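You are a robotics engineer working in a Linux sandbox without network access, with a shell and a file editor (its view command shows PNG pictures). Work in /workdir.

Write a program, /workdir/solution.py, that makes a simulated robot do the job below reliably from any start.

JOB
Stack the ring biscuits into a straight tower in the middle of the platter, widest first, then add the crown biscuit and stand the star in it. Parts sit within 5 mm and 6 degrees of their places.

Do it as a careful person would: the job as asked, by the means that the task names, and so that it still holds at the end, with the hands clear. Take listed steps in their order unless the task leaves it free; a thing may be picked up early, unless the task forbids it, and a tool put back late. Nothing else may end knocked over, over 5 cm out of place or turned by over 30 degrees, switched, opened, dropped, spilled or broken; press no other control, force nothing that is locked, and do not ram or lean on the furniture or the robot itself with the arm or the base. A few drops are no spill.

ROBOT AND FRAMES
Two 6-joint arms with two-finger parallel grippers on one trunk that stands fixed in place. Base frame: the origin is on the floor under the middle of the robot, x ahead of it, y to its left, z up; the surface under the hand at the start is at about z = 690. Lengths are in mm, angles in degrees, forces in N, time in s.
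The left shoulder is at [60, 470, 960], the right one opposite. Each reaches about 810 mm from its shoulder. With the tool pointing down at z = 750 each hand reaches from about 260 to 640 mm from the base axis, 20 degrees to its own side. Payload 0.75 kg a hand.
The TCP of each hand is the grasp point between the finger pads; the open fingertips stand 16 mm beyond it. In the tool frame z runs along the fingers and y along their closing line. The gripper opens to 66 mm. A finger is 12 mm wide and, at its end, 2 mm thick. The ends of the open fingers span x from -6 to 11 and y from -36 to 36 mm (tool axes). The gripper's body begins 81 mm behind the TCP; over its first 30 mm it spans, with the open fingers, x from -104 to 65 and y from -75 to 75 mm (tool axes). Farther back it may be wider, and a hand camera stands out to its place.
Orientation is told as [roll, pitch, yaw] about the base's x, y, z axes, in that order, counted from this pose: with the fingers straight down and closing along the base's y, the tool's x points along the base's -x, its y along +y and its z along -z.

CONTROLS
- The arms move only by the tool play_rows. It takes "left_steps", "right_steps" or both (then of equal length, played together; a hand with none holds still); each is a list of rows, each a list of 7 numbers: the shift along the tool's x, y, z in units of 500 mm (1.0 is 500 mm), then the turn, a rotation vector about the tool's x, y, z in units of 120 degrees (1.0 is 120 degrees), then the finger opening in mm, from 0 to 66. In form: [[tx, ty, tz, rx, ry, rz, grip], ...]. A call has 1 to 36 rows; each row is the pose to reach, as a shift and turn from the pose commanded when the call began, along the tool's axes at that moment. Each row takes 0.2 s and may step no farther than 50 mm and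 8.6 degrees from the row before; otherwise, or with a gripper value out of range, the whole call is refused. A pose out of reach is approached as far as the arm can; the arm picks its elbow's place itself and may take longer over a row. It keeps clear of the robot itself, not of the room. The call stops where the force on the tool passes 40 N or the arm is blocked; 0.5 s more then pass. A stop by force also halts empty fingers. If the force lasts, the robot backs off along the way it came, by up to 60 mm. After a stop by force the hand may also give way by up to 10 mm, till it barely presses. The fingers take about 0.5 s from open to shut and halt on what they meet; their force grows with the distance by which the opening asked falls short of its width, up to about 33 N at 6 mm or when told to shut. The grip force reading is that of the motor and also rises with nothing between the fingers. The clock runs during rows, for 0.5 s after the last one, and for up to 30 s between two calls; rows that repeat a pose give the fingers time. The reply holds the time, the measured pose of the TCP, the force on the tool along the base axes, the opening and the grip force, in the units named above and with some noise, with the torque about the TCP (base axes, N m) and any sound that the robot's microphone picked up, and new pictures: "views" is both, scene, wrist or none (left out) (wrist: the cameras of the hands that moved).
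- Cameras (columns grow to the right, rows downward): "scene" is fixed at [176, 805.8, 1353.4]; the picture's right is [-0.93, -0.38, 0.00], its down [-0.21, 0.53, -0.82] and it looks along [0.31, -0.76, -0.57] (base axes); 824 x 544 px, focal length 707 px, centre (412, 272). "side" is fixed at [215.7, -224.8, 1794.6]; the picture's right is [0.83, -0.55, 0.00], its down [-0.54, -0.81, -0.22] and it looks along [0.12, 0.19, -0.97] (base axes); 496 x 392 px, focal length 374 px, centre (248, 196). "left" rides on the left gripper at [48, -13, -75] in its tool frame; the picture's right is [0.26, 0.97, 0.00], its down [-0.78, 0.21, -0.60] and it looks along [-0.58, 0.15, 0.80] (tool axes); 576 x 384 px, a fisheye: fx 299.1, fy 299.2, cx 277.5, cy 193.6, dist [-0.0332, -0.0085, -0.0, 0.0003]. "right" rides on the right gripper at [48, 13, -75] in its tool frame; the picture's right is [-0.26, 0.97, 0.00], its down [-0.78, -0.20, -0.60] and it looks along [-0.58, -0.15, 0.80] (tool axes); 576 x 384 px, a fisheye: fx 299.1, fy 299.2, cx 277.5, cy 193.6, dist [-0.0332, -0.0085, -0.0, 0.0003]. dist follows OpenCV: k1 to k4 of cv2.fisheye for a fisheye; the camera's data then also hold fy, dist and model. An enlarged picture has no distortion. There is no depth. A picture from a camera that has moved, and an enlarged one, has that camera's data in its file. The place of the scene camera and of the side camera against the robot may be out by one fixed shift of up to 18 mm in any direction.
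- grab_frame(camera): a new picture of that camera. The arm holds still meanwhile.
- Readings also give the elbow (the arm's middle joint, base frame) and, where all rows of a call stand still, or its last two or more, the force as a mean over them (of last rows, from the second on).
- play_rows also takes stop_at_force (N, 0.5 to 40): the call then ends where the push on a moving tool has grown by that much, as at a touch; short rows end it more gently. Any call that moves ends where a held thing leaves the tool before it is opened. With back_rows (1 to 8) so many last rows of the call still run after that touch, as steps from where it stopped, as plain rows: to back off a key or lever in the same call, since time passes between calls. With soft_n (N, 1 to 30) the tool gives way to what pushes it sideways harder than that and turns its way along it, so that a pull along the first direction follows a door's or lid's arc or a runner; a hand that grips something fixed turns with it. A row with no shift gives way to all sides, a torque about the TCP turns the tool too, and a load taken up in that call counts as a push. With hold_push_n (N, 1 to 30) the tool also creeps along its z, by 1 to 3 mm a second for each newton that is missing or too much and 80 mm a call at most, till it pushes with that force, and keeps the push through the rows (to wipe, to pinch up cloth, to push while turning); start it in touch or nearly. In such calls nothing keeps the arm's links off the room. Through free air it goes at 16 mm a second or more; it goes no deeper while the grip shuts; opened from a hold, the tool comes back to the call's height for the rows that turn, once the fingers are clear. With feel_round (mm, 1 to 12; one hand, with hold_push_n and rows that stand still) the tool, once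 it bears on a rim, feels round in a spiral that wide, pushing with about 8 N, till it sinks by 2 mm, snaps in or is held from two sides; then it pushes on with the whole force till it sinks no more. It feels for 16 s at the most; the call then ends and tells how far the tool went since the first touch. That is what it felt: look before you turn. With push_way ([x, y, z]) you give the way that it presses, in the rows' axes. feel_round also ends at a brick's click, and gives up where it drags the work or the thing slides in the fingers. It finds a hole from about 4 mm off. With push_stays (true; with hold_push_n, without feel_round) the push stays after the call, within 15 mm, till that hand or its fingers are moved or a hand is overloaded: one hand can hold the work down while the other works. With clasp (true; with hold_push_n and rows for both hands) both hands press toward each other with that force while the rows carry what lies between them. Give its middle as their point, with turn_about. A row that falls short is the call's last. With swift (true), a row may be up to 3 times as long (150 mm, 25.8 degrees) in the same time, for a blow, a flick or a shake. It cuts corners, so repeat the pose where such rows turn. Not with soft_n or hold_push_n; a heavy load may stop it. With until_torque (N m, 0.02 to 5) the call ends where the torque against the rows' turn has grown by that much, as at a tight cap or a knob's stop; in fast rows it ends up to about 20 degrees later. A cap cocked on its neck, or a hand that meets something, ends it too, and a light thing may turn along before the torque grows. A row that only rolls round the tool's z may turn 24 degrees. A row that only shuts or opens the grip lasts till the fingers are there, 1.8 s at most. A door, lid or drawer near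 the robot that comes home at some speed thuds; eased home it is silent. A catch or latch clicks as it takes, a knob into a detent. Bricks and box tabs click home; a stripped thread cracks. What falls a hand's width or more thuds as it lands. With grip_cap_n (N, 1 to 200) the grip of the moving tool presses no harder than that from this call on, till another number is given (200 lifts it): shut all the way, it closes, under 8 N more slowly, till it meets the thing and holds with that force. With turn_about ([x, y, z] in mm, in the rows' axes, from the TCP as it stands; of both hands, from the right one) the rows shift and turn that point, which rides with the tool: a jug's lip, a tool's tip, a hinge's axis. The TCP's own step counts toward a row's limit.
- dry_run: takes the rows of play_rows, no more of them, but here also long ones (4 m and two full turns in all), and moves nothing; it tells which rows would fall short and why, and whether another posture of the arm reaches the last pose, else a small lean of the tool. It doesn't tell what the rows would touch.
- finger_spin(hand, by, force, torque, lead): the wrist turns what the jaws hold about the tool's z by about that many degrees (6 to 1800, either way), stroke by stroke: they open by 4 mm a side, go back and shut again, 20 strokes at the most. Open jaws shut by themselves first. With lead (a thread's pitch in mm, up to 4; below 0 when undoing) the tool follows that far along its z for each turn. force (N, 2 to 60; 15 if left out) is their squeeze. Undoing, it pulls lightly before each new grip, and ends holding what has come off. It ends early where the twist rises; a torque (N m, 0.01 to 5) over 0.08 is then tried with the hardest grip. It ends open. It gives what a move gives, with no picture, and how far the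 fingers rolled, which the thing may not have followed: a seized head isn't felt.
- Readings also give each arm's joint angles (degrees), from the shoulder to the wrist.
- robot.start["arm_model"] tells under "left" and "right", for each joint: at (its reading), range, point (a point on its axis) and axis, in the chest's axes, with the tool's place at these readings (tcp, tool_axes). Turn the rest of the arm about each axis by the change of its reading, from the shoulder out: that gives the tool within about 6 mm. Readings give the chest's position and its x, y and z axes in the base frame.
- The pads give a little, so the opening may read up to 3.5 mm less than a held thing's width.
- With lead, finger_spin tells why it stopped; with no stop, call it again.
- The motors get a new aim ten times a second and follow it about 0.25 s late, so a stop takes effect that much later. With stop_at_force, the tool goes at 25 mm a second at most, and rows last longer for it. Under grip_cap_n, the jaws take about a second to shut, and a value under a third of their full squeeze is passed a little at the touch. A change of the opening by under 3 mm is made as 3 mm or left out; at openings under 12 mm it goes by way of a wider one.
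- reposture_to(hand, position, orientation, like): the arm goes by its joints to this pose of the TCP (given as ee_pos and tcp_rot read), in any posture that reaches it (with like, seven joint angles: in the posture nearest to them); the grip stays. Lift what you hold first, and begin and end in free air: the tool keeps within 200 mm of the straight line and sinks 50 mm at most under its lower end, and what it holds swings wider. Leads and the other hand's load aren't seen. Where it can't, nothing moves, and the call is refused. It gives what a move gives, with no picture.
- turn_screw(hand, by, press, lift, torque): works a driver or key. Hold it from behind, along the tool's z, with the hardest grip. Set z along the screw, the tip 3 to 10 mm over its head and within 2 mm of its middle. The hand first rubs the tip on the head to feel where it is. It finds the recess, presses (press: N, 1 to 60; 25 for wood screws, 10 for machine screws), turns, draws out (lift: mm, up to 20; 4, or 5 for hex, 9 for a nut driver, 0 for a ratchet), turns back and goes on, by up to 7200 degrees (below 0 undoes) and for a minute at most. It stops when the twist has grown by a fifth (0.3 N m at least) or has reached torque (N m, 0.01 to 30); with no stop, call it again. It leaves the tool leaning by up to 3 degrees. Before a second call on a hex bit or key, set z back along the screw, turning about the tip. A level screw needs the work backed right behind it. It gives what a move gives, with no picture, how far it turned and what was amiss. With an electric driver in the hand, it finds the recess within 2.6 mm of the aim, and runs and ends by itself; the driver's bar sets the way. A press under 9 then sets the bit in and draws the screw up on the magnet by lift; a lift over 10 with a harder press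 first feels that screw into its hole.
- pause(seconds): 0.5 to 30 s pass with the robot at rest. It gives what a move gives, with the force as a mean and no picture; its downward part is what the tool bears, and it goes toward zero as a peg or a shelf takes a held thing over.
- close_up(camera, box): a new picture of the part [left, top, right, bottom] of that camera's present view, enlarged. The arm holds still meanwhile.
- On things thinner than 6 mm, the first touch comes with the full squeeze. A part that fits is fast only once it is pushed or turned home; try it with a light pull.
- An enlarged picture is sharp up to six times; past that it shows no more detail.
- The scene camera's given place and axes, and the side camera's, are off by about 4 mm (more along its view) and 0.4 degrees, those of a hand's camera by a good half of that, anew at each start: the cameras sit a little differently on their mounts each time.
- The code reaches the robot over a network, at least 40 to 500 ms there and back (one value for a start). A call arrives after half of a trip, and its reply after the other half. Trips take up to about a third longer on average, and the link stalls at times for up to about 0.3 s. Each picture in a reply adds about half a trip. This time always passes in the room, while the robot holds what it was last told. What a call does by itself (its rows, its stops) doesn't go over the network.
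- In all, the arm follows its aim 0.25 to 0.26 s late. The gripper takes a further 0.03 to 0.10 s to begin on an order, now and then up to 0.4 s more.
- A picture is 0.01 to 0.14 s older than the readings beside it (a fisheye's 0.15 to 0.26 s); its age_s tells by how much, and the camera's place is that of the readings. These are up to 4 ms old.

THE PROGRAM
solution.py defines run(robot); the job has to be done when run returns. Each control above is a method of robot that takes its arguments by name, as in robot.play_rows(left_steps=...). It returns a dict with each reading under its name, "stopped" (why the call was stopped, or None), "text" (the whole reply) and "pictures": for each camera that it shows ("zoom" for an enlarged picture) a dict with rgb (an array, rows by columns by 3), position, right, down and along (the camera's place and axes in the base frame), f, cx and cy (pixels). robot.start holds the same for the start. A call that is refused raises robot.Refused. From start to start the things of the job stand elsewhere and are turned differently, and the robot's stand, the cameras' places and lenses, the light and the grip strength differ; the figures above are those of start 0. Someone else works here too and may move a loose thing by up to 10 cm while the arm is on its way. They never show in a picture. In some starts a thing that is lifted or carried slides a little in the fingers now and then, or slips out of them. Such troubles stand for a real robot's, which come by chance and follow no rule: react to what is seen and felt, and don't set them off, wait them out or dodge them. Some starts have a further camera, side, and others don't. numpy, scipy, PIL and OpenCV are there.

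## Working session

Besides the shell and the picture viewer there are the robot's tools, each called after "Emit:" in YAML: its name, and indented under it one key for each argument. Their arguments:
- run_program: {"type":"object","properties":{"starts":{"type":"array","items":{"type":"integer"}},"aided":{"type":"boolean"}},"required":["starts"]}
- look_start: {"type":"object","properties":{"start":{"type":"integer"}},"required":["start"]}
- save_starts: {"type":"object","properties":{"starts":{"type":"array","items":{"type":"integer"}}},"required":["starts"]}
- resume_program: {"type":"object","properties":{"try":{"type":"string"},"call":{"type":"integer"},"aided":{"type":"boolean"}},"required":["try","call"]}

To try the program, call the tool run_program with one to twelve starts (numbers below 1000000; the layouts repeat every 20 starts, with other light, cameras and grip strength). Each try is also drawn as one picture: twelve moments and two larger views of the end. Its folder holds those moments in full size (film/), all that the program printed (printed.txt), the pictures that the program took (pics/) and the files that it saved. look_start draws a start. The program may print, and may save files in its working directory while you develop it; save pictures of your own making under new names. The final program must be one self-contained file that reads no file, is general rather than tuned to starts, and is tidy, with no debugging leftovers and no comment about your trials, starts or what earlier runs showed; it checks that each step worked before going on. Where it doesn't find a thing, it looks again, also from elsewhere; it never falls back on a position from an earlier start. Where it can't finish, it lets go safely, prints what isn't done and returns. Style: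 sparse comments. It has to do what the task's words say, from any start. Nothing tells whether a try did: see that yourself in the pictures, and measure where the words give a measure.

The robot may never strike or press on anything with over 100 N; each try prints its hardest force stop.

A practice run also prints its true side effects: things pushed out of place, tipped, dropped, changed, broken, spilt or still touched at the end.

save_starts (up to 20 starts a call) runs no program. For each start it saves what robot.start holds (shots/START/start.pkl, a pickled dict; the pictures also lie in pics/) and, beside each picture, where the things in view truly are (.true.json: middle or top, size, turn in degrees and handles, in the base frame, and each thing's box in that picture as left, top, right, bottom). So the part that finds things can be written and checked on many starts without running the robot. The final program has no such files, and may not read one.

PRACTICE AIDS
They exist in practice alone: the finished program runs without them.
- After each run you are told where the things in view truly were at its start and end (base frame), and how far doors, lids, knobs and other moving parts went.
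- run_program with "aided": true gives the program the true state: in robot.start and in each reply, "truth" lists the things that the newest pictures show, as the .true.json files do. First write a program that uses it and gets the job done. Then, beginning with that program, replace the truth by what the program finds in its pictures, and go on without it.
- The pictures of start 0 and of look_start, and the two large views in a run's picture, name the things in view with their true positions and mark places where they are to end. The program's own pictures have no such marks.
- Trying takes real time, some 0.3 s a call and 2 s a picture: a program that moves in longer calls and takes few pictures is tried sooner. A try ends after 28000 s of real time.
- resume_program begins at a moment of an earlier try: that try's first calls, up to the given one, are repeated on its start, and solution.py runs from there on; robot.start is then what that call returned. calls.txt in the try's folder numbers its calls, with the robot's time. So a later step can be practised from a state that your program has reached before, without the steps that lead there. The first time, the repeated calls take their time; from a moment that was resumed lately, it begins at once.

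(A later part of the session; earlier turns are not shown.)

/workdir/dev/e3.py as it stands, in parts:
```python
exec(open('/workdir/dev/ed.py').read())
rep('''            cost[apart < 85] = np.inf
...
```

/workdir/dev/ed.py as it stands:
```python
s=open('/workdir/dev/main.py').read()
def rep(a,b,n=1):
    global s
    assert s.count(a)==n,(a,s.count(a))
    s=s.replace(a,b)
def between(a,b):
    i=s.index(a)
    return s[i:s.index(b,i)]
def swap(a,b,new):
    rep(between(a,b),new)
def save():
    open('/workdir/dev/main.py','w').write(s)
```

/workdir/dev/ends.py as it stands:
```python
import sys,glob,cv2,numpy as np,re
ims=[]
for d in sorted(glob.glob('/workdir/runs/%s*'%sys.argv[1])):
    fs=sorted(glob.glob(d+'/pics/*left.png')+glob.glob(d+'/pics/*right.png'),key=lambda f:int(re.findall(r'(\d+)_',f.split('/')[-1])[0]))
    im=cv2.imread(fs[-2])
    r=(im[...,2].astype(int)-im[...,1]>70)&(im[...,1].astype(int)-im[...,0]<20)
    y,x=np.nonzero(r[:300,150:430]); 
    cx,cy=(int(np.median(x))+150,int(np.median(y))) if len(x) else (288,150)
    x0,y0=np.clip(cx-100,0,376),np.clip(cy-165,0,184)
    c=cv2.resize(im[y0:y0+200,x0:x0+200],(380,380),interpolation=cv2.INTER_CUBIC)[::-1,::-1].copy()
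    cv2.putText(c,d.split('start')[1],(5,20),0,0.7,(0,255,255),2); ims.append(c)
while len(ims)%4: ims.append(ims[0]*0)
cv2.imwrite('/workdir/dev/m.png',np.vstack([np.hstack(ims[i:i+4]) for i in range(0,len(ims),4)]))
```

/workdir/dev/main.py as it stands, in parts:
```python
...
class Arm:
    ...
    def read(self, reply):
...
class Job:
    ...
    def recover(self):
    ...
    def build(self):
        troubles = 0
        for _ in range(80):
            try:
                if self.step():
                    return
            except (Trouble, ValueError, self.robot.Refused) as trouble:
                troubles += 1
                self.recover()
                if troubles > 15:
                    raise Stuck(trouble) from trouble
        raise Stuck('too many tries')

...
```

View /workdir/dev/m.png

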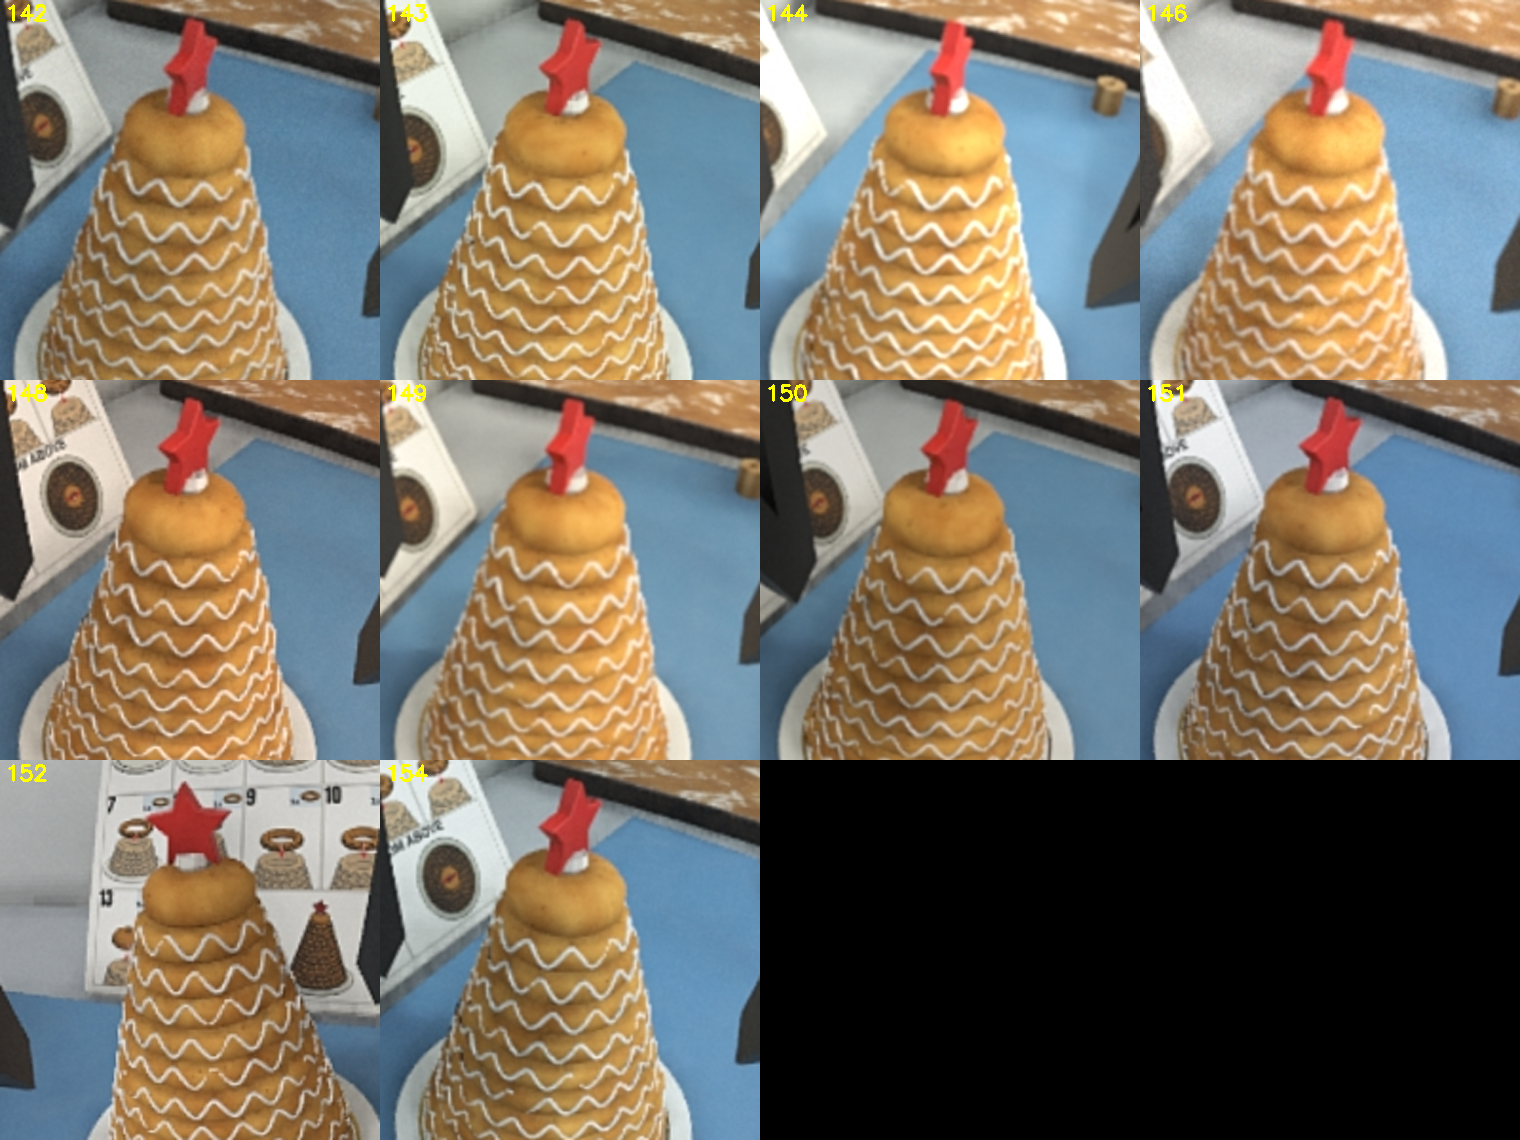

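```bash
cd /workdir; python - <<'EOF'
exec(open('/workdir/dev/ed.py').read())
rep('''                troubles += 1
                self.recover()
''', '''                print(f'Trying again: {trouble}')
                troubles += 1
                self.recover()
''')
save()
EOF
cp dev/main.py dev/main_v13.py; cp dev/main.py solution.py; python -c "import solution"
```

```text
(no output)
```

Emit:
run_program:
  starts: [216,223,228,232,236,245,307,411,519,640,733,858]

```text
start 216: the program ran to its end; ended at 713 s after 362 calls; force stops 0; side effects: none; picture: runs/044_start216/film.png
truly, at the start (base frame, mm): ring biscuit middle [609.0, 230.0, 708.0], turned -90.0 degrees; ring biscuit middle [464.0, -160.0, 708.0], turned -50.0 degrees; ring biscuit middle [624.0, -150.0, 708.0], turned -10.0 degrees; ring biscuit middle [474.0, 375.0, 708.0], turned 30.0 degrees; ring biscuit middle [619.0, -295.0, 708.0], turned 70.0 degrees; ring biscuit middle [641.0, 398.0, 708.0], turned -171.0 degrees; ring biscuit middle [459.0, 235.0, 708.0], turned 150.0 degrees; ring biscuit middle [404.0, 5.0, 708.0], turned -170.0 degrees; ring biscuit middle [409.0, 120.0, 708.0], turned -130.0 degrees; ring biscuit middle [399.0, -270.0, 708.0], turned -90.0 degrees; ring biscuit middle [374.0, 310.0, 708.0], turned -50.0 degrees; crown biscuit middle [374.0, -85.0, 711.0], turned -90.0 degrees; sugar star middle [479.0, -330.0, 737.0], turned -90.0 degrees; long blue board middle [509.0, 40.0, 712.0], turned -90.0 degrees; cake platter middle [559.0, 40.0, 708.0], turned -90.0 degrees
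truly, at the end (base frame, mm): ring biscuit middle [557.0, 41.0, 720.0], turned -70.0 degrees; ring biscuit middle [558.0, 40.0, 733.0], turned -130.0 degrees; ring biscuit middle [560.0, 40.0, 746.0], turned 39.0 degrees; ring biscuit middle [559.0, 40.0, 759.0], turned 69.0 degrees; ring biscuit middle [558.0, 40.0, 772.0], turned 41.0 degrees; ring biscuit middle [560.0, 40.0, 785.0], turned 110.0 degrees; ring biscuit middle [560.0, 39.0, 798.0], turned -160.0 degrees; ring biscuit middle [560.0, 40.0, 811.0], turned 170.0 degrees; ring biscuit middle [560.0, 39.0, 824.0], turned -71.0 degrees; ring biscuit middle [560.0, 39.0, 837.0], turned 37.0 degrees; ring biscuit middle [559.0, 40.0, 850.0], turned 31.0 degrees; crown biscuit middle [561.0, 38.0, 865.0], turned -59.0 degrees; sugar star middle [560.0, 38.0, 878.0], turned 90.0 degrees; floured tray middle [608.0, -612.0, 707.0], turned -90.0 degrees
Trying again: ring 6 has moved

start 223: the program ran to its end; ended at 699 s after 354 calls; force stops 0; side effects: none; picture: runs/044_start223/film.png
truly, at the start (base frame, mm): ring biscuit middle [609.0, 180.0, 708.0], turned -90.0 degrees; ring biscuit middle [464.0, -210.0, 708.0], turned -50.0 degrees; ring biscuit middle [624.0, -200.0, 708.0], turned -10.0 degrees; ring biscuit middle [504.0, 341.0, 708.0], turned -27.0 degrees; ring biscuit middle [619.0, -345.0, 708.0], turned 70.0 degrees; ring biscuit middle [655.0, 371.0, 708.0], turned 25.0 degrees; ring biscuit middle [459.0, 185.0, 708.0], turned 150.0 degrees; ring biscuit middle [404.0, -45.0, 708.0], turned -170.0 degrees; ring biscuit middle [409.0, 70.0, 708.0], turned -130.0 degrees; ring biscuit middle [399.0, -320.0, 708.0], turned -90.0 degrees; ring biscuit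 middle [374.0, 260.0, 708.0], turned -50.0 degrees; crown biscuit middle [374.0, -135.0, 711.0], turned -90.0 degrees; sugar star middle [479.0, -380.0, 737.0], turned -90.0 degrees; long blue board middle [509.0, -10.0, 712.0], turned -90.0 degrees; cake platter middle [559.0, -10.0, 708.0], turned -90.0 degrees
truly, at the end (base frame, mm): ring biscuit middle [558.0, -10.0, 720.0], turned -61.0 degrees; ring biscuit middle [558.0, -11.0, 733.0], turned -98.0 degrees; ring biscuit middle [559.0, -11.0, 746.0], turned 31.0 degrees; ring biscuit middle [559.0, -10.0, 759.0], turned -145.0 degrees; ring biscuit middle [559.0, -11.0, 772.0], turned 51.0 degrees; ring biscuit middle [559.0, -9.0, 785.0], turned -52.0 degrees; ring biscuit middle [559.0, -11.0, 798.0], turned -132.0 degrees; ring biscuit middle [559.0, -10.0, 811.0], turned -120.0 degrees; ring biscuit middle [560.0, -10.0, 824.0], turned -112.0 degrees; ring biscuit middle [559.0, -11.0, 837.0], turned 38.0 degrees; ring biscuit middle [560.0, -9.0, 850.0], turned -156.0 degrees; crown biscuit middle [560.0, -12.0, 865.0], turned -70.0 degrees; sugar star middle [559.0, -11.0, 878.0], turned 89.0 degrees; floured tray middle [612.0, -679.0, 707.0], turned -89.0 degrees

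start 228: the program ran to its end; ended at 621 s after 343 calls; force stops 0; side effects: none; picture: runs/044_start228/film.png
truly, at the start (base frame, mm): ring biscuit middle [609.0, 180.0, 708.0], turned -90.0 degrees; ring biscuit middle [464.0, -210.0, 708.0], turned -50.0 degrees; ring biscuit middle [624.0, -200.0, 708.0], turned -10.0 degrees; ring biscuit middle [474.0, 325.0, 708.0], turned 30.0 degrees; ring biscuit middle [619.0, -345.0, 708.0], turned 70.0 degrees; ring biscuit middle [664.0, 368.0, 708.0], turned -176.0 degrees; ring biscuit middle [459.0, 185.0, 708.0], turned 150.0 degrees; ring biscuit middle [404.0, -45.0, 708.0], turned -170.0 degrees; ring biscuit middle [409.0, 70.0, 708.0], turned -130.0 degrees; ring biscuit middle [399.0, -320.0, 708.0], turned -90.0 degrees; ring biscuit middle [374.0, 260.0, 708.0], turned -50.0 degrees; crown biscuit middle [374.0, -135.0, 711.0], turned -90.0 degrees; sugar star middle [479.0, -380.0, 737.0], turned -90.0 degrees; long blue board middle [509.0, -10.0, 712.0], turned -90.0 degrees; cake platter middle [559.0, -10.0, 708.0], turned -90.0 degrees
truly, at the end (base frame, mm): ring biscuit middle [558.0, -9.0, 720.0], turned -49.0 degrees; ring biscuit middle [560.0, -10.0, 733.0], turned -108.0 degrees; ring biscuit middle [559.0, -11.0, 746.0], turned 38.0 degrees; ring biscuit middle [558.0, -11.0, 759.0], turned 99.0 degrees; ring biscuit middle [559.0, -11.0, 772.0], turned 51.0 degrees; ring biscuit middle [560.0, -10.0, 785.0], turned 105.0 degrees; ring biscuit middle [559.0, -11.0, 798.0], turned -130.0 degrees; ring biscuit middle [560.0, -11.0, 811.0], turned -121.0 degrees; ring biscuit middle [560.0, -11.0, 824.0], turned -121.0 degrees; ring biscuit middle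 [560.0, -11.0, 837.0], turned 38.0 degrees; ring biscuit middle [560.0, -11.0, 850.0], turned -169.0 degrees; crown biscuit middle [561.0, -12.0, 865.0], turned -82.0 degrees; sugar star middle [561.0, -12.0, 878.0], turned 89.0 degrees; floured tray middle [604.0, -667.0, 707.0], turned -92.0 degrees
Trying again: ring 1 has moved

start 232: the program ran to its end; ended at 832 s after 419 calls; force stops 0; side effects: none; picture: runs/044_start232/film.png
truly, at the start (base frame, mm): ring biscuit middle [609.0, 280.0, 708.0], turned -90.0 degrees; ring biscuit middle [464.0, -110.0, 708.0], turned -50.0 degrees; ring biscuit middle [624.0, -100.0, 708.0], turned -10.0 degrees; ring biscuit middle [474.0, 425.0, 708.0], turned 30.0 degrees; ring biscuit middle [619.0, -245.0, 708.0], turned 70.0 degrees; ring biscuit middle [648.0, 499.0, 708.0], turned 112.0 degrees; ring biscuit middle [459.0, 285.0, 708.0], turned 150.0 degrees; ring biscuit middle [404.0, 55.0, 708.0], turned -170.0 degrees; ring biscuit middle [409.0, 170.0, 708.0], turned -130.0 degrees; ring biscuit middle [399.0, -220.0, 708.0], turned -90.0 degrees; ring biscuit middle [374.0, 360.0, 708.0], turned -50.0 degrees; crown biscuit middle [374.0, -35.0, 711.0], turned -90.0 degrees; sugar star middle [479.0, -280.0, 737.0], turned -90.0 degrees; long blue board middle [509.0, 90.0, 712.0], turned -90.0 degrees; cake platter middle [559.0, 90.0, 708.0], turned -90.0 degrees
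truly, at the end (base frame, mm): ring biscuit middle [560.0, 90.0, 720.0], turned -141.0 degrees; ring biscuit middle [559.0, 90.0, 733.0], turned 9.0 degrees; ring biscuit middle [557.0, 91.0, 746.0], turned 18.0 degrees; ring biscuit middle [559.0, 91.0, 759.0], turned -67.0 degrees; ring biscuit middle [558.0, 90.0, 772.0], turned 119.0 degrees; ring biscuit middle [559.0, 91.0, 785.0], turned 63.0 degrees; ring biscuit middle [559.0, 90.0, 798.0], turned 81.0 degrees; ring biscuit middle [560.0, 89.0, 811.0], turned -141.0 degrees; ring biscuit middle [559.0, 90.0, 824.0], turned -179.0 degrees; ring biscuit middle [559.0, 90.0, 837.0], turned -49.0 degrees; ring biscuit middle [559.0, 89.0, 850.0], turned -148.0 degrees; crown biscuit middle [559.0, 88.0, 865.0], turned -69.0 degrees; sugar star middle [559.0, 88.0, 878.0], turned -88.0 degrees; floured tray middle [608.0, -583.0, 707.0], turned -91.0 degrees
Trying again: ring 1 has moved

start 236: the program ran to its end; ended at 755 s after 406 calls; force stops 0; side effects: none; picture: runs/044_start236/film.png
truly, at the start (base frame, mm): ring biscuit middle [609.0, 230.0, 708.0], turned -90.0 degrees; ring biscuit middle [464.0, -160.0, 708.0], turned -50.0 degrees; ring biscuit middle [624.0, -150.0, 708.0], turned -10.0 degrees; ring biscuit middle [474.0, 375.0, 708.0], turned 30.0 degrees; ring biscuit middle [619.0, -295.0, 708.0], turned 70.0 degrees; ring biscuit middle [641.0, 398.0, 708.0], turned -171.0 degrees; ring biscuit middle [459.0, 235.0, 708.0], turned 150.0 degrees; ring biscuit middle [404.0, 5.0, 708.0], turned -170.0 degrees; ring biscuit middle [409.0, 120.0, 708.0], turned -130.0 degrees; ring biscuit middle [399.0, -270.0, 708.0], turned -90.0 degrees; ring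 biscuit middle [374.0, 310.0, 708.0], turned -50.0 degrees; crown biscuit middle [374.0, -85.0, 711.0], turned -90.0 degrees; sugar star middle [479.0, -330.0, 737.0], turned -90.0 degrees; long blue board middle [509.0, 40.0, 712.0], turned -90.0 degrees; cake platter middle [559.0, 40.0, 708.0], turned -90.0 degrees
truly, at the end (base frame, mm): ring biscuit middle [559.0, 40.0, 720.0], turned -93.0 degrees; ring biscuit middle [560.0, 39.0, 733.0], turned -129.0 degrees; ring biscuit middle [561.0, 40.0, 746.0], turned 39.0 degrees; ring biscuit middle [559.0, 40.0, 759.0], turned 69.0 degrees; ring biscuit middle [558.0, 38.0, 772.0], turned 42.0 degrees; ring biscuit middle [559.0, 41.0, 785.0], turned 89.0 degrees; ring biscuit middle [558.0, 38.0, 798.0], turned -171.0 degrees; ring biscuit middle [559.0, 40.0, 811.0], turned 170.0 degrees; ring biscuit middle [560.0, 39.0, 824.0], turned -71.0 degrees; ring biscuit middle [560.0, 39.0, 837.0], turned 37.0 degrees; ring biscuit middle [561.0, 38.0, 850.0], turned 31.0 degrees; crown biscuit middle [560.0, 38.0, 865.0], turned -71.0 degrees; sugar star middle [560.0, 37.0, 878.0], turned 90.0 degrees; floured tray middle [608.0, -612.0, 707.0], turned -90.0 degrees
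Trying again: ring 6 has moved

start 245: the program ran to its end; ended at 672 s after 373 calls; force stops 0; side effects: none; picture: runs/044_start245/film.png
truly, at the start (base frame, mm): ring biscuit middle [459.0, 230.0, 708.0], turned -90.0 degrees; ring biscuit middle [314.0, -160.0, 708.0], turned -50.0 degrees; ring biscuit middle [474.0, -150.0, 708.0], turned -10.0 degrees; ring biscuit middle [354.0, 404.0, 708.0], turned 87.0 degrees; ring biscuit middle [469.0, -295.0, 708.0], turned 70.0 degrees; ring biscuit middle [492.0, 458.0, 708.0], turned -88.0 degrees; ring biscuit middle [309.0, 235.0, 708.0], turned 150.0 degrees; ring biscuit middle [254.0, 5.0, 708.0], turned -170.0 degrees; ring biscuit middle [259.0, 120.0, 708.0], turned -130.0 degrees; ring biscuit middle [249.0, -270.0, 708.0], turned -90.0 degrees; ring biscuit middle [224.0, 310.0, 708.0], turned -50.0 degrees; crown biscuit middle [224.0, -85.0, 711.0], turned -90.0 degrees; sugar star middle [329.0, -330.0, 737.0], turned -90.0 degrees; cake platter middle [409.0, 40.0, 708.0], turned -90.0 degrees; long blue board middle [359.0, 40.0, 712.0], turned -90.0 degrees; tower leaflet middle [671.0, 77.0, 823.0], turned -90.0 degrees
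truly, at the end (base frame, mm): ring biscuit middle [410.0, 39.0, 720.0], turned -121.0 degrees; ring biscuit middle [409.0, 41.0, 733.0], turned -99.0 degrees; ring biscuit middle [409.0, 40.0, 746.0], turned -10.0 degrees; ring biscuit middle [409.0, 40.0, 759.0], turned 5.0 degrees; ring biscuit middle [410.0, 38.0, 772.0], turned 139.0 degrees; ring biscuit middle [407.0, 40.0, 785.0], turned -129.0 degrees; ring biscuit middle [408.0, 41.0, 798.0], turned 169.0 degrees; ring biscuit middle [409.0, 38.0, 811.0], turned -168.0 degrees; ring biscuit middle [409.0, 40.0, 824.0], turned -102.0 degrees; ring biscuit middle [411.0, 40.0, 837.0], turned 80.0 degrees; ring biscuit middle [409.0, 39.0, 850.0], turned 159.0 degrees; crown biscuit middle [410.0, 39.0, 865.0], turned 141.0 degrees; sugar star middle [410.0, 39.0, 878.0], turned 89.0 degrees; floured tray middle [467.0, -612.0, 707.0], turned -87.0 degrees
Trying again: the left arm stopped: stopped in row 7 (left hand): the held thing left the tool; the commanded pose is now the measured one

start 307: the program ran to its end; ended at 738 s after 380 calls; force stops 0; side effects: none; picture: runs/044_start307/film.png
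truly, at the start (base frame, mm): ring biscuit middle [509.0, 180.0, 708.0], turned -90.0 degrees; ring biscuit middle [364.0, -210.0, 708.0], turned -50.0 degrees; ring biscuit middle [524.0, -200.0, 708.0], turned -10.0 degrees; ring biscuit middle [374.0, 325.0, 708.0], turned 30.0 degrees; ring biscuit middle [519.0, -345.0, 708.0], turned 70.0 degrees; ring biscuit middle [546.0, 336.0, 708.0], turned -152.0 degrees; ring biscuit middle [359.0, 185.0, 708.0], turned 150.0 degrees; ring biscuit middle [304.0, -45.0, 708.0], turned -170.0 degrees; ring biscuit middle [309.0, 70.0, 708.0], turned -130.0 degrees; ring biscuit middle [299.0, -320.0, 708.0], turned -90.0 degrees; ring biscuit middle [274.0, 260.0, 708.0], turned -50.0 degrees; crown biscuit middle [274.0, -135.0, 711.0], turned -90.0 degrees; sugar star middle [379.0, -380.0, 737.0], turned -90.0 degrees; long blue board middle [409.0, -10.0, 712.0], turned -90.0 degrees; cake platter middle [459.0, -10.0, 708.0], turned -90.0 degrees; tower leaflet middle [710.0, -10.0, 823.0], turned -90.0 degrees
truly, at the end (base frame, mm): ring biscuit middle [459.0, -10.0, 720.0], turned -130.0 degrees; ring biscuit middle [459.0, -11.0, 733.0], turned 9.0 degrees; ring biscuit middle [460.0, -10.0, 746.0], turned 12.0 degrees; ring biscuit middle [459.0, -10.0, 759.0], turned -90.0 degrees; ring biscuit middle [459.0, -10.0, 772.0], turned 80.0 degrees; ring biscuit middle [460.0, -11.0, 785.0], turned 137.0 degrees; ring biscuit middle [460.0, -10.0, 798.0], turned 81.0 degrees; ring biscuit middle [459.0, -10.0, 811.0], turned 160.0 degrees; ring biscuit middle [458.0, -10.0, 824.0], turned -159.0 degrees; ring biscuit middle [458.0, -11.0, 837.0], turned 20.0 degrees; ring biscuit middle [460.0, -11.0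, 850.0], turned 39.0 degrees; crown biscuit middle [459.0, -13.0, 865.0], turned -39.0 degrees; sugar star middle [458.0, -12.0, 878.0], turned 90.0 degrees; floured tray middle [513.0, -674.0, 707.0], turned -87.0 degrees; cooling rack middle [520.0, 750.0, 699.0], turned -92.0 degrees
Trying again: the left arm stopped: stopped in row 9 (left hand): the held thing left the tool; the commanded pose is now the measured one

start 411: the program ran to its end; ended at 783 s after 410 calls; force stops 0; side effects: none; picture: runs/044_start411/film.png
truly, at the start (base frame, mm): ring biscuit middle [509.0, 280.0, 708.0], turned -90.0 degrees; ring biscuit middle [364.0, -110.0, 708.0], turned -50.0 degrees; ring biscuit middle [524.0, -100.0, 708.0], turned -10.0 degrees; ring biscuit middle [374.0, 425.0, 708.0], turned 30.0 degrees; ring biscuit middle [519.0, -245.0, 708.0], turned 70.0 degrees; ring biscuit middle [606.0, 438.0, 707.0], turned -177.0 degrees; ring biscuit middle [359.0, 285.0, 708.0], turned 150.0 degrees; ring biscuit middle [304.0, 55.0, 708.0], turned -170.0 degrees; ring biscuit middle [309.0, 170.0, 708.0], turned -130.0 degrees; ring biscuit middle [299.0, -220.0, 708.0], turned -90.0 degrees; ring biscuit middle [274.0, 360.0, 708.0], turned -50.0 degrees; crown biscuit middle [274.0, -35.0, 711.0], turned -90.0 degrees; sugar star middle [379.0, -280.0, 737.0], turned -90.0 degrees; long blue board middle [409.0, 90.0, 712.0], turned -90.0 degrees; cake platter middle [459.0, 90.0, 708.0], turned -90.0 degrees
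truly, at the end (base frame, mm): ring biscuit middle [459.0, 91.0, 720.0], turned -111.0 degrees; ring biscuit middle [459.0, 91.0, 733.0], turned -71.0 degrees; ring biscuit middle [459.0, 89.0, 746.0], turned 58.0 degrees; ring biscuit middle [460.0, 89.0, 759.0], turned 21.0 degrees; ring biscuit middle [460.0, 89.0, 772.0], turned 178.0 degrees; ring biscuit middle [459.0, 90.0, 785.0], turned 173.0 degrees; ring biscuit middle [459.0, 90.0, 798.0], turned 168.0 degrees; ring biscuit middle [458.0, 89.0, 811.0], turned -160.0 degrees; ring biscuit middle [459.0, 90.0, 824.0], turned -137.0 degrees; ring biscuit middle [459.0, 90.0, 837.0], turned 37.0 degrees; ring biscuit middle [458.0, 90.0, 850.0], turned -160.0 degrees; crown biscuit middle [462.0, 90.0, 865.0], turned -9.0 degrees; sugar star middle [461.0, 90.0, 878.0], turned 87.0 degrees; floured tray middle [514.0, -562.0, 707.0], turned -93.0 degrees

start 519: the program ran to its end; ended at 586 s after 336 calls; force stops 0; side effects: none; picture: runs/044_start519/film.png
truly, at the start (base frame, mm): ring biscuit middle [509.0, 230.0, 708.0], turned -90.0 degrees; ring biscuit middle [364.0, -160.0, 708.0], turned -50.0 degrees; ring biscuit middle [524.0, -150.0, 708.0], turned -10.0 degrees; ring biscuit middle [374.0, 375.0, 708.0], turned 30.0 degrees; ring biscuit middle [519.0, -295.0, 708.0], turned 70.0 degrees; ring biscuit middle [557.0, 394.0, 708.0], turned 54.0 degrees; ring biscuit middle [359.0, 235.0, 708.0], turned 150.0 degrees; ring biscuit middle [304.0, 5.0, 708.0], turned -170.0 degrees; ring biscuit middle [309.0, 120.0, 708.0], turned -130.0 degrees; ring biscuit middle [299.0, -270.0, 708.0], turned -90.0 degrees; ring biscuit middle [274.0, 310.0, 708.0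], turned -50.0 degrees; crown biscuit middle [274.0, -85.0, 711.0], turned -90.0 degrees; sugar star middle [379.0, -330.0, 737.0], turned -90.0 degrees; long blue board middle [409.0, 40.0, 712.0], turned -90.0 degrees; cake platter middle [459.0, 40.0, 708.0], turned -90.0 degrees; tower leaflet middle [717.0, 38.0, 823.0], turned -90.0 degrees
truly, at the end (base frame, mm): ring biscuit middle [459.0, 39.0, 720.0], turned -111.0 degrees; ring biscuit middle [459.0, 39.0, 733.0], turned -109.0 degrees; ring biscuit middle [459.0, 40.0, 746.0], turned -9.0 degrees; ring biscuit middle [459.0, 40.0, 759.0], turned 60.0 degrees; ring biscuit middle [458.0, 39.0, 772.0], turned 42.0 degrees; ring biscuit middle [459.0, 40.0, 785.0], turned 11.0 degrees; ring biscuit middle [459.0, 40.0, 798.0], turned -169.0 degrees; ring biscuit middle [459.0, 40.0, 811.0], turned -160.0 degrees; ring biscuit middle [459.0, 41.0, 824.0], turned -159.0 degrees; ring biscuit middle [460.0, 39.0, 837.0], turned 36.0 degrees; ring biscuit middle [459.0, 39.0, 850.0], turned -9.0 degrees; crown biscuit middle [460.0, 38.0, 865.0], turned -20.0 degrees; sugar star middle [460.0, 39.0, 878.0], turned 88.0 degrees; floured tray middle [506.0, -617.0, 707.0], turned -93.0 degrees

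start 640: the program ran to its end; ended at 702 s after 363 calls; force stops 0; side effects: none; picture: runs/044_start640/film.png
truly, at the start (base frame, mm): ring biscuit middle [559.0, 180.0, 708.0], turned -90.0 degrees; ring biscuit middle [414.0, -210.0, 708.0], turned -50.0 degrees; ring biscuit middle [574.0, -200.0, 708.0], turned -10.0 degrees; ring biscuit middle [424.0, 325.0, 708.0], turned 30.0 degrees; ring biscuit middle [569.0, -345.0, 708.0], turned 70.0 degrees; ring biscuit middle [599.0, 357.0, 708.0], turned 105.0 degrees; ring biscuit middle [409.0, 185.0, 708.0], turned 150.0 degrees; ring biscuit middle [354.0, -45.0, 708.0], turned -170.0 degrees; ring biscuit middle [359.0, 70.0, 708.0], turned -130.0 degrees; ring biscuit middle [349.0, -320.0, 708.0], turned -90.0 degrees; ring biscuit middle [324.0, 260.0, 708.0], turned -50.0 degrees; crown biscuit middle [324.0, -135.0, 711.0], turned -90.0 degrees; sugar star middle [429.0, -380.0, 737.0], turned -90.0 degrees; long blue board middle [459.0, -10.0, 712.0], turned -90.0 degrees; cake platter middle [509.0, -10.0, 708.0], turned -90.0 degrees; tower leaflet middle [769.0, -37.0, 823.0], turned -90.0 degrees
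truly, at the end (base frame, mm): ring biscuit middle [508.0, -10.0, 720.0], turned -81.0 degrees; ring biscuit middle [510.0, -10.0, 733.0], turned -98.0 degrees; ring biscuit middle [509.0, -10.0, 746.0], turned 20.0 degrees; ring biscuit middle [509.0, -10.0, 759.0], turned 89.0 degrees; ring biscuit middle [508.0, -9.0, 772.0], turned 74.0 degrees; ring biscuit middle [508.0, -10.0, 785.0], turned 114.0 degrees; ring biscuit middle [509.0, -10.0, 798.0], turned -151.0 degrees; ring biscuit middle [507.0, -10.0, 811.0], turned -141.0 degrees; ring biscuit middle [509.0, -9.0, 824.0], turned -159.0 degrees; ring biscuit middle [509.0, -10.0, 837.0], turned 15.0 degrees; ring biscuit middle [510.0, -12.0, 850.0], turned 39.0 degrees; crown biscuit middle [510.0, -11.0, 865.0], turned -69.0 degrees; sugar star middle [509.0, -10.0, 878.0], turned 90.0 degrees; floured tray middle [566.0, -675.0, 707.0], turned -90.0 degrees
Trying again: the right arm stopped: stopped in row 12 (right hand): the held thing left the tool; the commanded pose is now the measured one

start 733: the program ran to its end; ended at 634 s after 326 calls; force stops 0; side effects: none; picture: runs/044_start733/film.png
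truly, at the start (base frame, mm): ring biscuit middle [509.0, 230.0, 708.0], turned -90.0 degrees; ring biscuit middle [364.0, -160.0, 708.0], turned -50.0 degrees; ring biscuit middle [524.0, -150.0, 708.0], turned -10.0 degrees; ring biscuit middle [374.0, 375.0, 708.0], turned 30.0 degrees; ring biscuit middle [519.0, -295.0, 708.0], turned 70.0 degrees; ring biscuit middle [575.0, 414.0, 708.0], turned -127.0 degrees; ring biscuit middle [359.0, 235.0, 708.0], turned 150.0 degrees; ring biscuit middle [304.0, 5.0, 708.0], turned -170.0 degrees; ring biscuit middle [309.0, 120.0, 708.0], turned -130.0 degrees; ring biscuit middle [299.0, -270.0, 708.0], turned -90.0 degrees; ring biscuit middle [274.0, 310.0, 708.0], turned -50.0 degrees; crown biscuit middle [274.0, -85.0, 711.0], turned -90.0 degrees; sugar star middle [379.0, -330.0, 737.0], turned -90.0 degrees; cake platter middle [459.0, 40.0, 708.0], turned -90.0 degrees; long blue board middle [409.0, 40.0, 712.0], turned -90.0 degrees; tower leaflet middle [710.0, 40.0, 823.0], turned -90.0 degrees
truly, at the end (base frame, mm): ring biscuit middle [459.0, 40.0, 720.0], turned -102.0 degrees; ring biscuit middle [458.0, 40.0, 733.0], turned -109.0 degrees; ring biscuit middle [460.0, 40.0, 746.0], turned 29.0 degrees; ring biscuit middle [459.0, 40.0, 759.0], turned -69.0 degrees; ring biscuit middle [460.0, 40.0, 772.0], turned 42.0 degrees; ring biscuit middle [460.0, 39.0, 785.0], turned 175.0 degrees; ring biscuit middle [458.0, 40.0, 798.0], turned 91.0 degrees; ring biscuit middle [459.0, 39.0, 811.0], turned -151.0 degrees; ring biscuit middle [459.0, 39.0, 824.0], turned -159.0 degrees; ring biscuit middle [459.0, 39.0, 837.0], turned 37.0 degrees; ring biscuit middle [459.0, 39.0, 850.0], turned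 37.0 degrees; crown biscuit middle [460.0, 39.0, 865.0], turned -40.0 degrees; sugar star middle [460.0, 38.0, 878.0], turned 90.0 degrees; floured tray middle [504.0, -622.0, 707.0], turned -90.0 degrees

start 858: the program ran to its end; ended at 696 s after 377 calls; force stops 0; side effects: none; picture: runs/044_start858/film.png
truly, at the start (base frame, mm): ring biscuit middle [559.0, 280.0, 708.0], turned -90.0 degrees; ring biscuit middle [414.0, -110.0, 708.0], turned -50.0 degrees; ring biscuit middle [574.0, -100.0, 708.0], turned -10.0 degrees; ring biscuit middle [398.0, 493.0, 708.0], turned 150.0 degrees; ring biscuit middle [569.0, -245.0, 708.0], turned 70.0 degrees; ring biscuit middle [589.0, 506.0, 708.0], turned -129.0 degrees; ring biscuit middle [422.0, 279.0, 708.0], turned -94.0 degrees; ring biscuit middle [354.0, 55.0, 708.0], turned -170.0 degrees; ring biscuit middle [359.0, 170.0, 708.0], turned -130.0 degrees; ring biscuit middle [349.0, -220.0, 708.0], turned -90.0 degrees; ring biscuit middle [324.0, 360.0, 708.0], turned -50.0 degrees; crown biscuit middle [324.0, -35.0, 711.0], turned -90.0 degrees; sugar star middle [429.0, -280.0, 737.0], turned -90.0 degrees; long blue board middle [459.0, 90.0, 712.0], turned -90.0 degrees; cake platter middle [509.0, 90.0, 708.0], turned -90.0 degrees; tower leaflet middle [760.0, 90.0, 823.0], turned -90.0 degrees
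truly, at the end (base frame, mm): ring biscuit middle [509.0, 90.0, 720.0], turned -99.0 degrees; ring biscuit middle [509.0, 90.0, 733.0], turned -61.0 degrees; ring biscuit middle [510.0, 90.0, 746.0], turned 50.0 degrees; ring biscuit middle [509.0, 90.0, 759.0], turned 50.0 degrees; ring biscuit middle [509.0, 89.0, 772.0], turned 22.0 degrees; ring biscuit middle [509.0, 89.0, 785.0], turned -151.0 degrees; ring biscuit middle [510.0, 89.0, 798.0], turned -142.0 degrees; ring biscuit middle [510.0, 89.0, 811.0], turned -143.0 degrees; ring biscuit middle [509.0, 89.0, 824.0], turned -89.0 degrees; ring biscuit middle [510.0, 90.0, 837.0], turned 32.0 degrees; ring biscuit middle [510.0, 88.0, 850.0], turned -157.0 degrees; crown biscuit middle [511.0, 88.0, 865.0], turned -69.0 degrees; sugar star middle [511.0, 88.0, 878.0], turned -93.0 degrees; floured tray middle [565.0, -585.0, 707.0], turned -90.0 degrees
Trying again: the stem did not go in
```

```bash
cd /workdir && cmp dev/main.py solution.py && echo same && python dev/ends.py 044; wc solution.py; ls
```

```text
same
 1608  9640 81225 solution.py
dev
pics
runs
shots
solution.py
start0
```

View /workdir/dev/m.png

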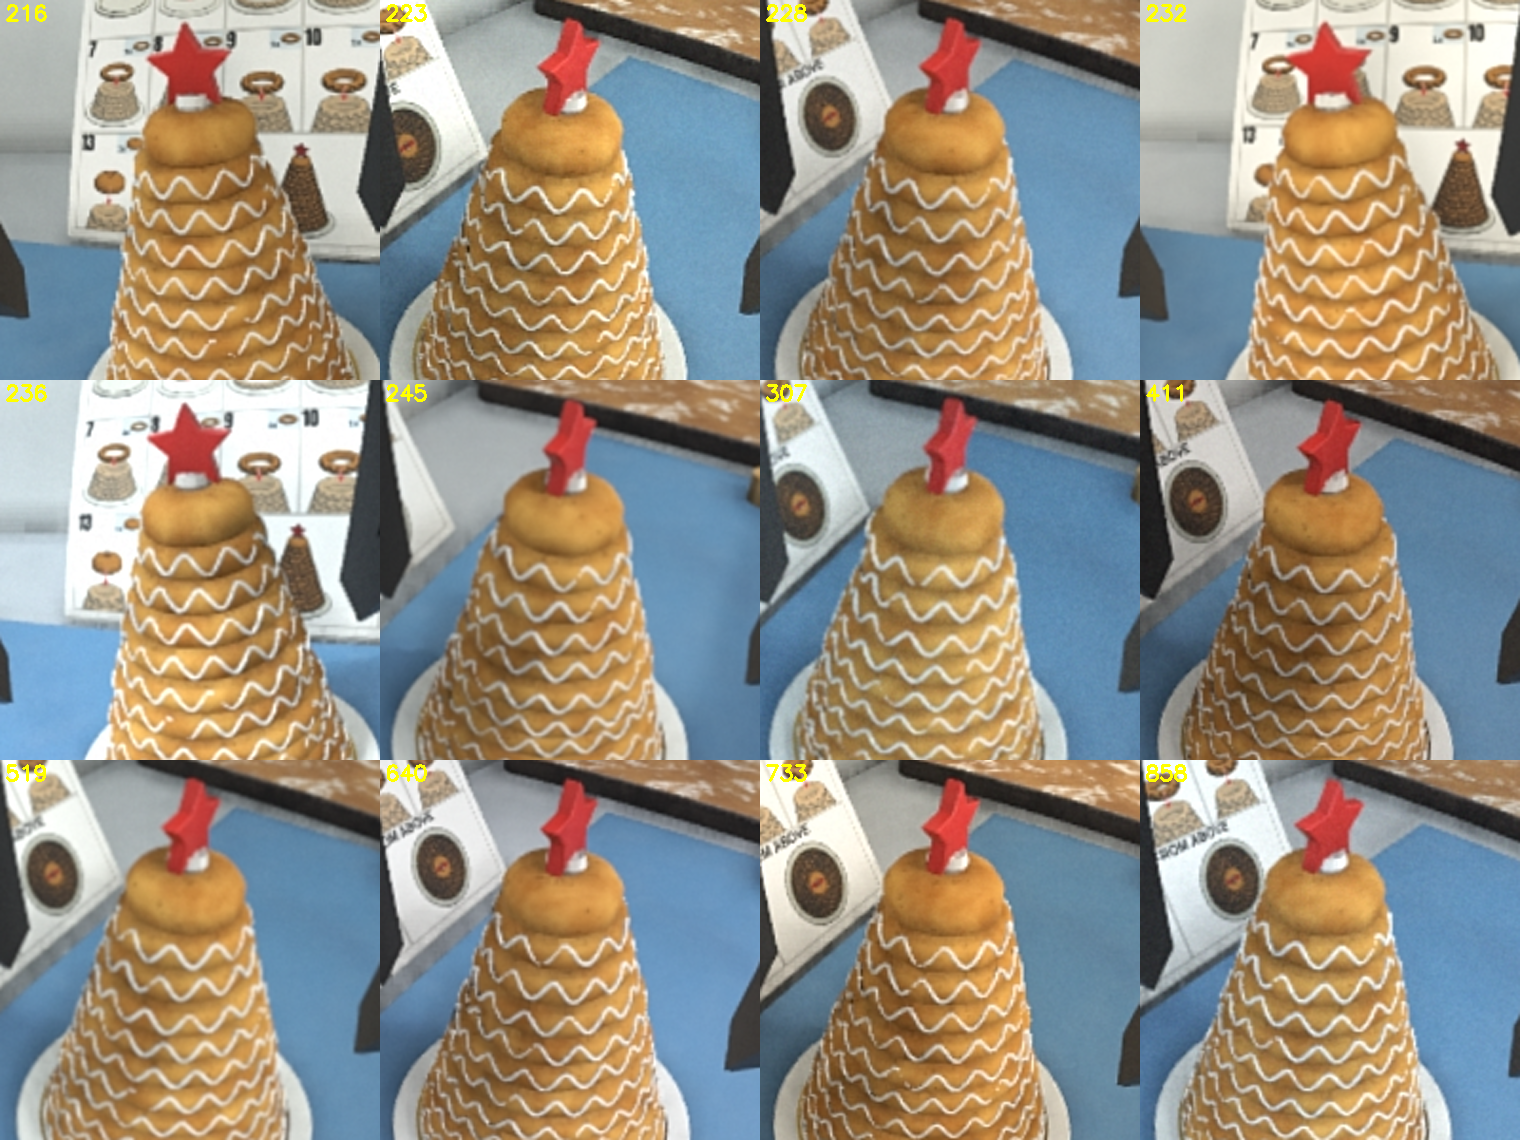

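```bash
cd /workdir && ls runs | tail -20; cat dev/ends.py; sed -n 1,60p solution.py
```

```text
043_start144
043_start146
043_start148
043_start149
043_start150
043_start151
043_start152
043_start154
044_start216
044_start223
044_start228
044_start232
044_start236
044_start245
044_start307
044_start411
044_start519
044_start640
044_start733
044_start858
import sys,glob,cv2,numpy as np,re
ims=[]
for d in sorted(glob.glob('/workdir/runs/%s*'%sys.argv[1])):
    fs=sorted(glob.glob(d+'/pics/*left.png')+glob.glob(d+'/pics/*right.png'),key=lambda f:int(re.findall(r'(\d+)_',f.split('/')[-1])[0]))
    im=cv2.imread(fs[-2])
    r=(im[...,2].astype(int)-im[...,1]>70)&(im[...,1].astype(int)-im[...,0]<20)
    y,x=np.nonzero(r[:300,150:430]); 
    cx,cy=(int(np.median(x))+150,int(np.median(y))) if len(x) else (288,150)
    x0,y0=np.clip(cx-100,0,376),np.clip(cy-165,0,184)
    c=cv2.resize(im[y0:y0+200,x0:x0+200],(380,380),interpolation=cv2.INTER_CUBIC)[::-1,::-1].copy()
    cv2.putText(c,d.split('start')[1],(5,20),0,0.7,(0,255,255),2); ims.append(c)
while len(ims)%4: ims.append(ims[0]*0)
cv2.imwrite('/workdir/dev/m.png',np.vstack([np.hstack(ims[i:i+4]) for i in range(0,len(ims),4)]))
"""Stack the ring biscuits on the platter, add the crown and stand the star in it.

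Outlines seen by the hand cameras feed one Kalman filter that holds the poses of the parts and
the errors of both arms. Grasps and moves are planned in that corrected frame (mm, radians).
"""
from contextlib import suppress
from itertools import permutations

import cv2
import numpy as np
from scipy.ndimage import map_coordinates
from scipy.optimize import least_squares
from scipy.spatial import cKDTree
from scipy.spatial.transform import Rotation

DEG = np.pi / 180
BOARD = 702.0
STAND_EDGE, STAND_TOP = 186.0, 850.0
REACH = 599.0
NEAR = 400.0
OPEN = 66.0
SQUEEZE = 12.0
EMPTY = 1.5
DOUGH, PALE, RED = range(3)
BOARD_COLOUR = np.array([94, 130, 159], np.float32)

FINGER_OUTLINE = np.array([[8.35, 11.9, -4], [4.95, 1.5, 16], [4.95, 0.12, 16],
                           [-4.95, 0.12, 16], [-11.55, 1.7, -4]])
FINGER = np.array([[5, 0, 16], [-5, 0, 16], [5, 2, 16], [-5, 2, 16], [7, 7, 6], [-8, 7, 6], [7, 0, 6],
                   [-8, 0, 6], [10, 12, -10], [-14, 12, -10], [22, 18, -35], [-22, 18, -35]], float)
BODY = np.array([[x, y, z] for xs, ys, zs in (
    ((-18, 18), (-75, -38, 0, 38, 75), (-81, -105)), ((35, 63), (-26, 0, 26), (-66, -100)),
    ((-115, -70), (-25, 25), (-98, -150)), ((-30, 45), (-35, 35), (-130, -170, -220)))
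    for x in xs for y in ys for z in zs], float)


class Trouble(Exception):
    """A step did not work; the job looks again and retries."""


class Stuck(Exception):
    """The job cannot go on."""


def turn(vector):
    return Rotation.from_rotvec(vector).as_matrix()


def euler(order, *angles):
    angles = np.stack(np.broadcast_arrays(*angles), -1)
    flat = Rotation.from_euler(order, angles.reshape(-1, len(order))).as_matrix()
    return flat.reshape(angles.shape[:-1] + (3, 3))


def frame(rotation=np.eye(3), place=(0, 0, 0)):
    place = np.asarray(place, float)
    pose = np.zeros(np.broadcast_shapes(rotation.shape[:-2], place.shape[:-1]) + (4, 4))
    pose[..., :3, :3], pose[..., :3, 3], pose[..., 3, 3] = rotation, place, 1
    return pose
```

```bash
cd /workdir && for d in runs/044_*; do echo "== $d"; cat $d/printed.txt; done; ls runs/044_start216; grep -n "#" solution.py | head -40; grep -n "open(\|imwrite\|truth\|pickle" solution.py
```

```text
== runs/044_start216
Trying again: ring 6 has moved
== runs/044_start223
== runs/044_start228
Trying again: ring 1 has moved
== runs/044_start232
Trying again: ring 1 has moved
== runs/044_start236
Trying again: ring 6 has moved
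== runs/044_start245
Trying again: the left arm stopped: stopped in row 7 (left hand): the held thing left the tool; the commanded pose is now the measured one
== runs/044_start307
Trying again: the left arm stopped: stopped in row 9 (left hand): the held thing left the tool; the commanded pose is now the measured one
== runs/044_start411
== runs/044_start519
== runs/044_start640
Trying again: the right arm stopped: stopped in row 12 (right hand): the held thing left the tool; the commanded pose is now the measured one
== runs/044_start733
== runs/044_start858
Trying again: the stem did not go in
calls.txt
film
film.png
pics
printed.txt
solution.py
926:    # Keeping clear
984:    # Looking
1112:    # Planning
1209:    # Handling
1495:    # The job
```

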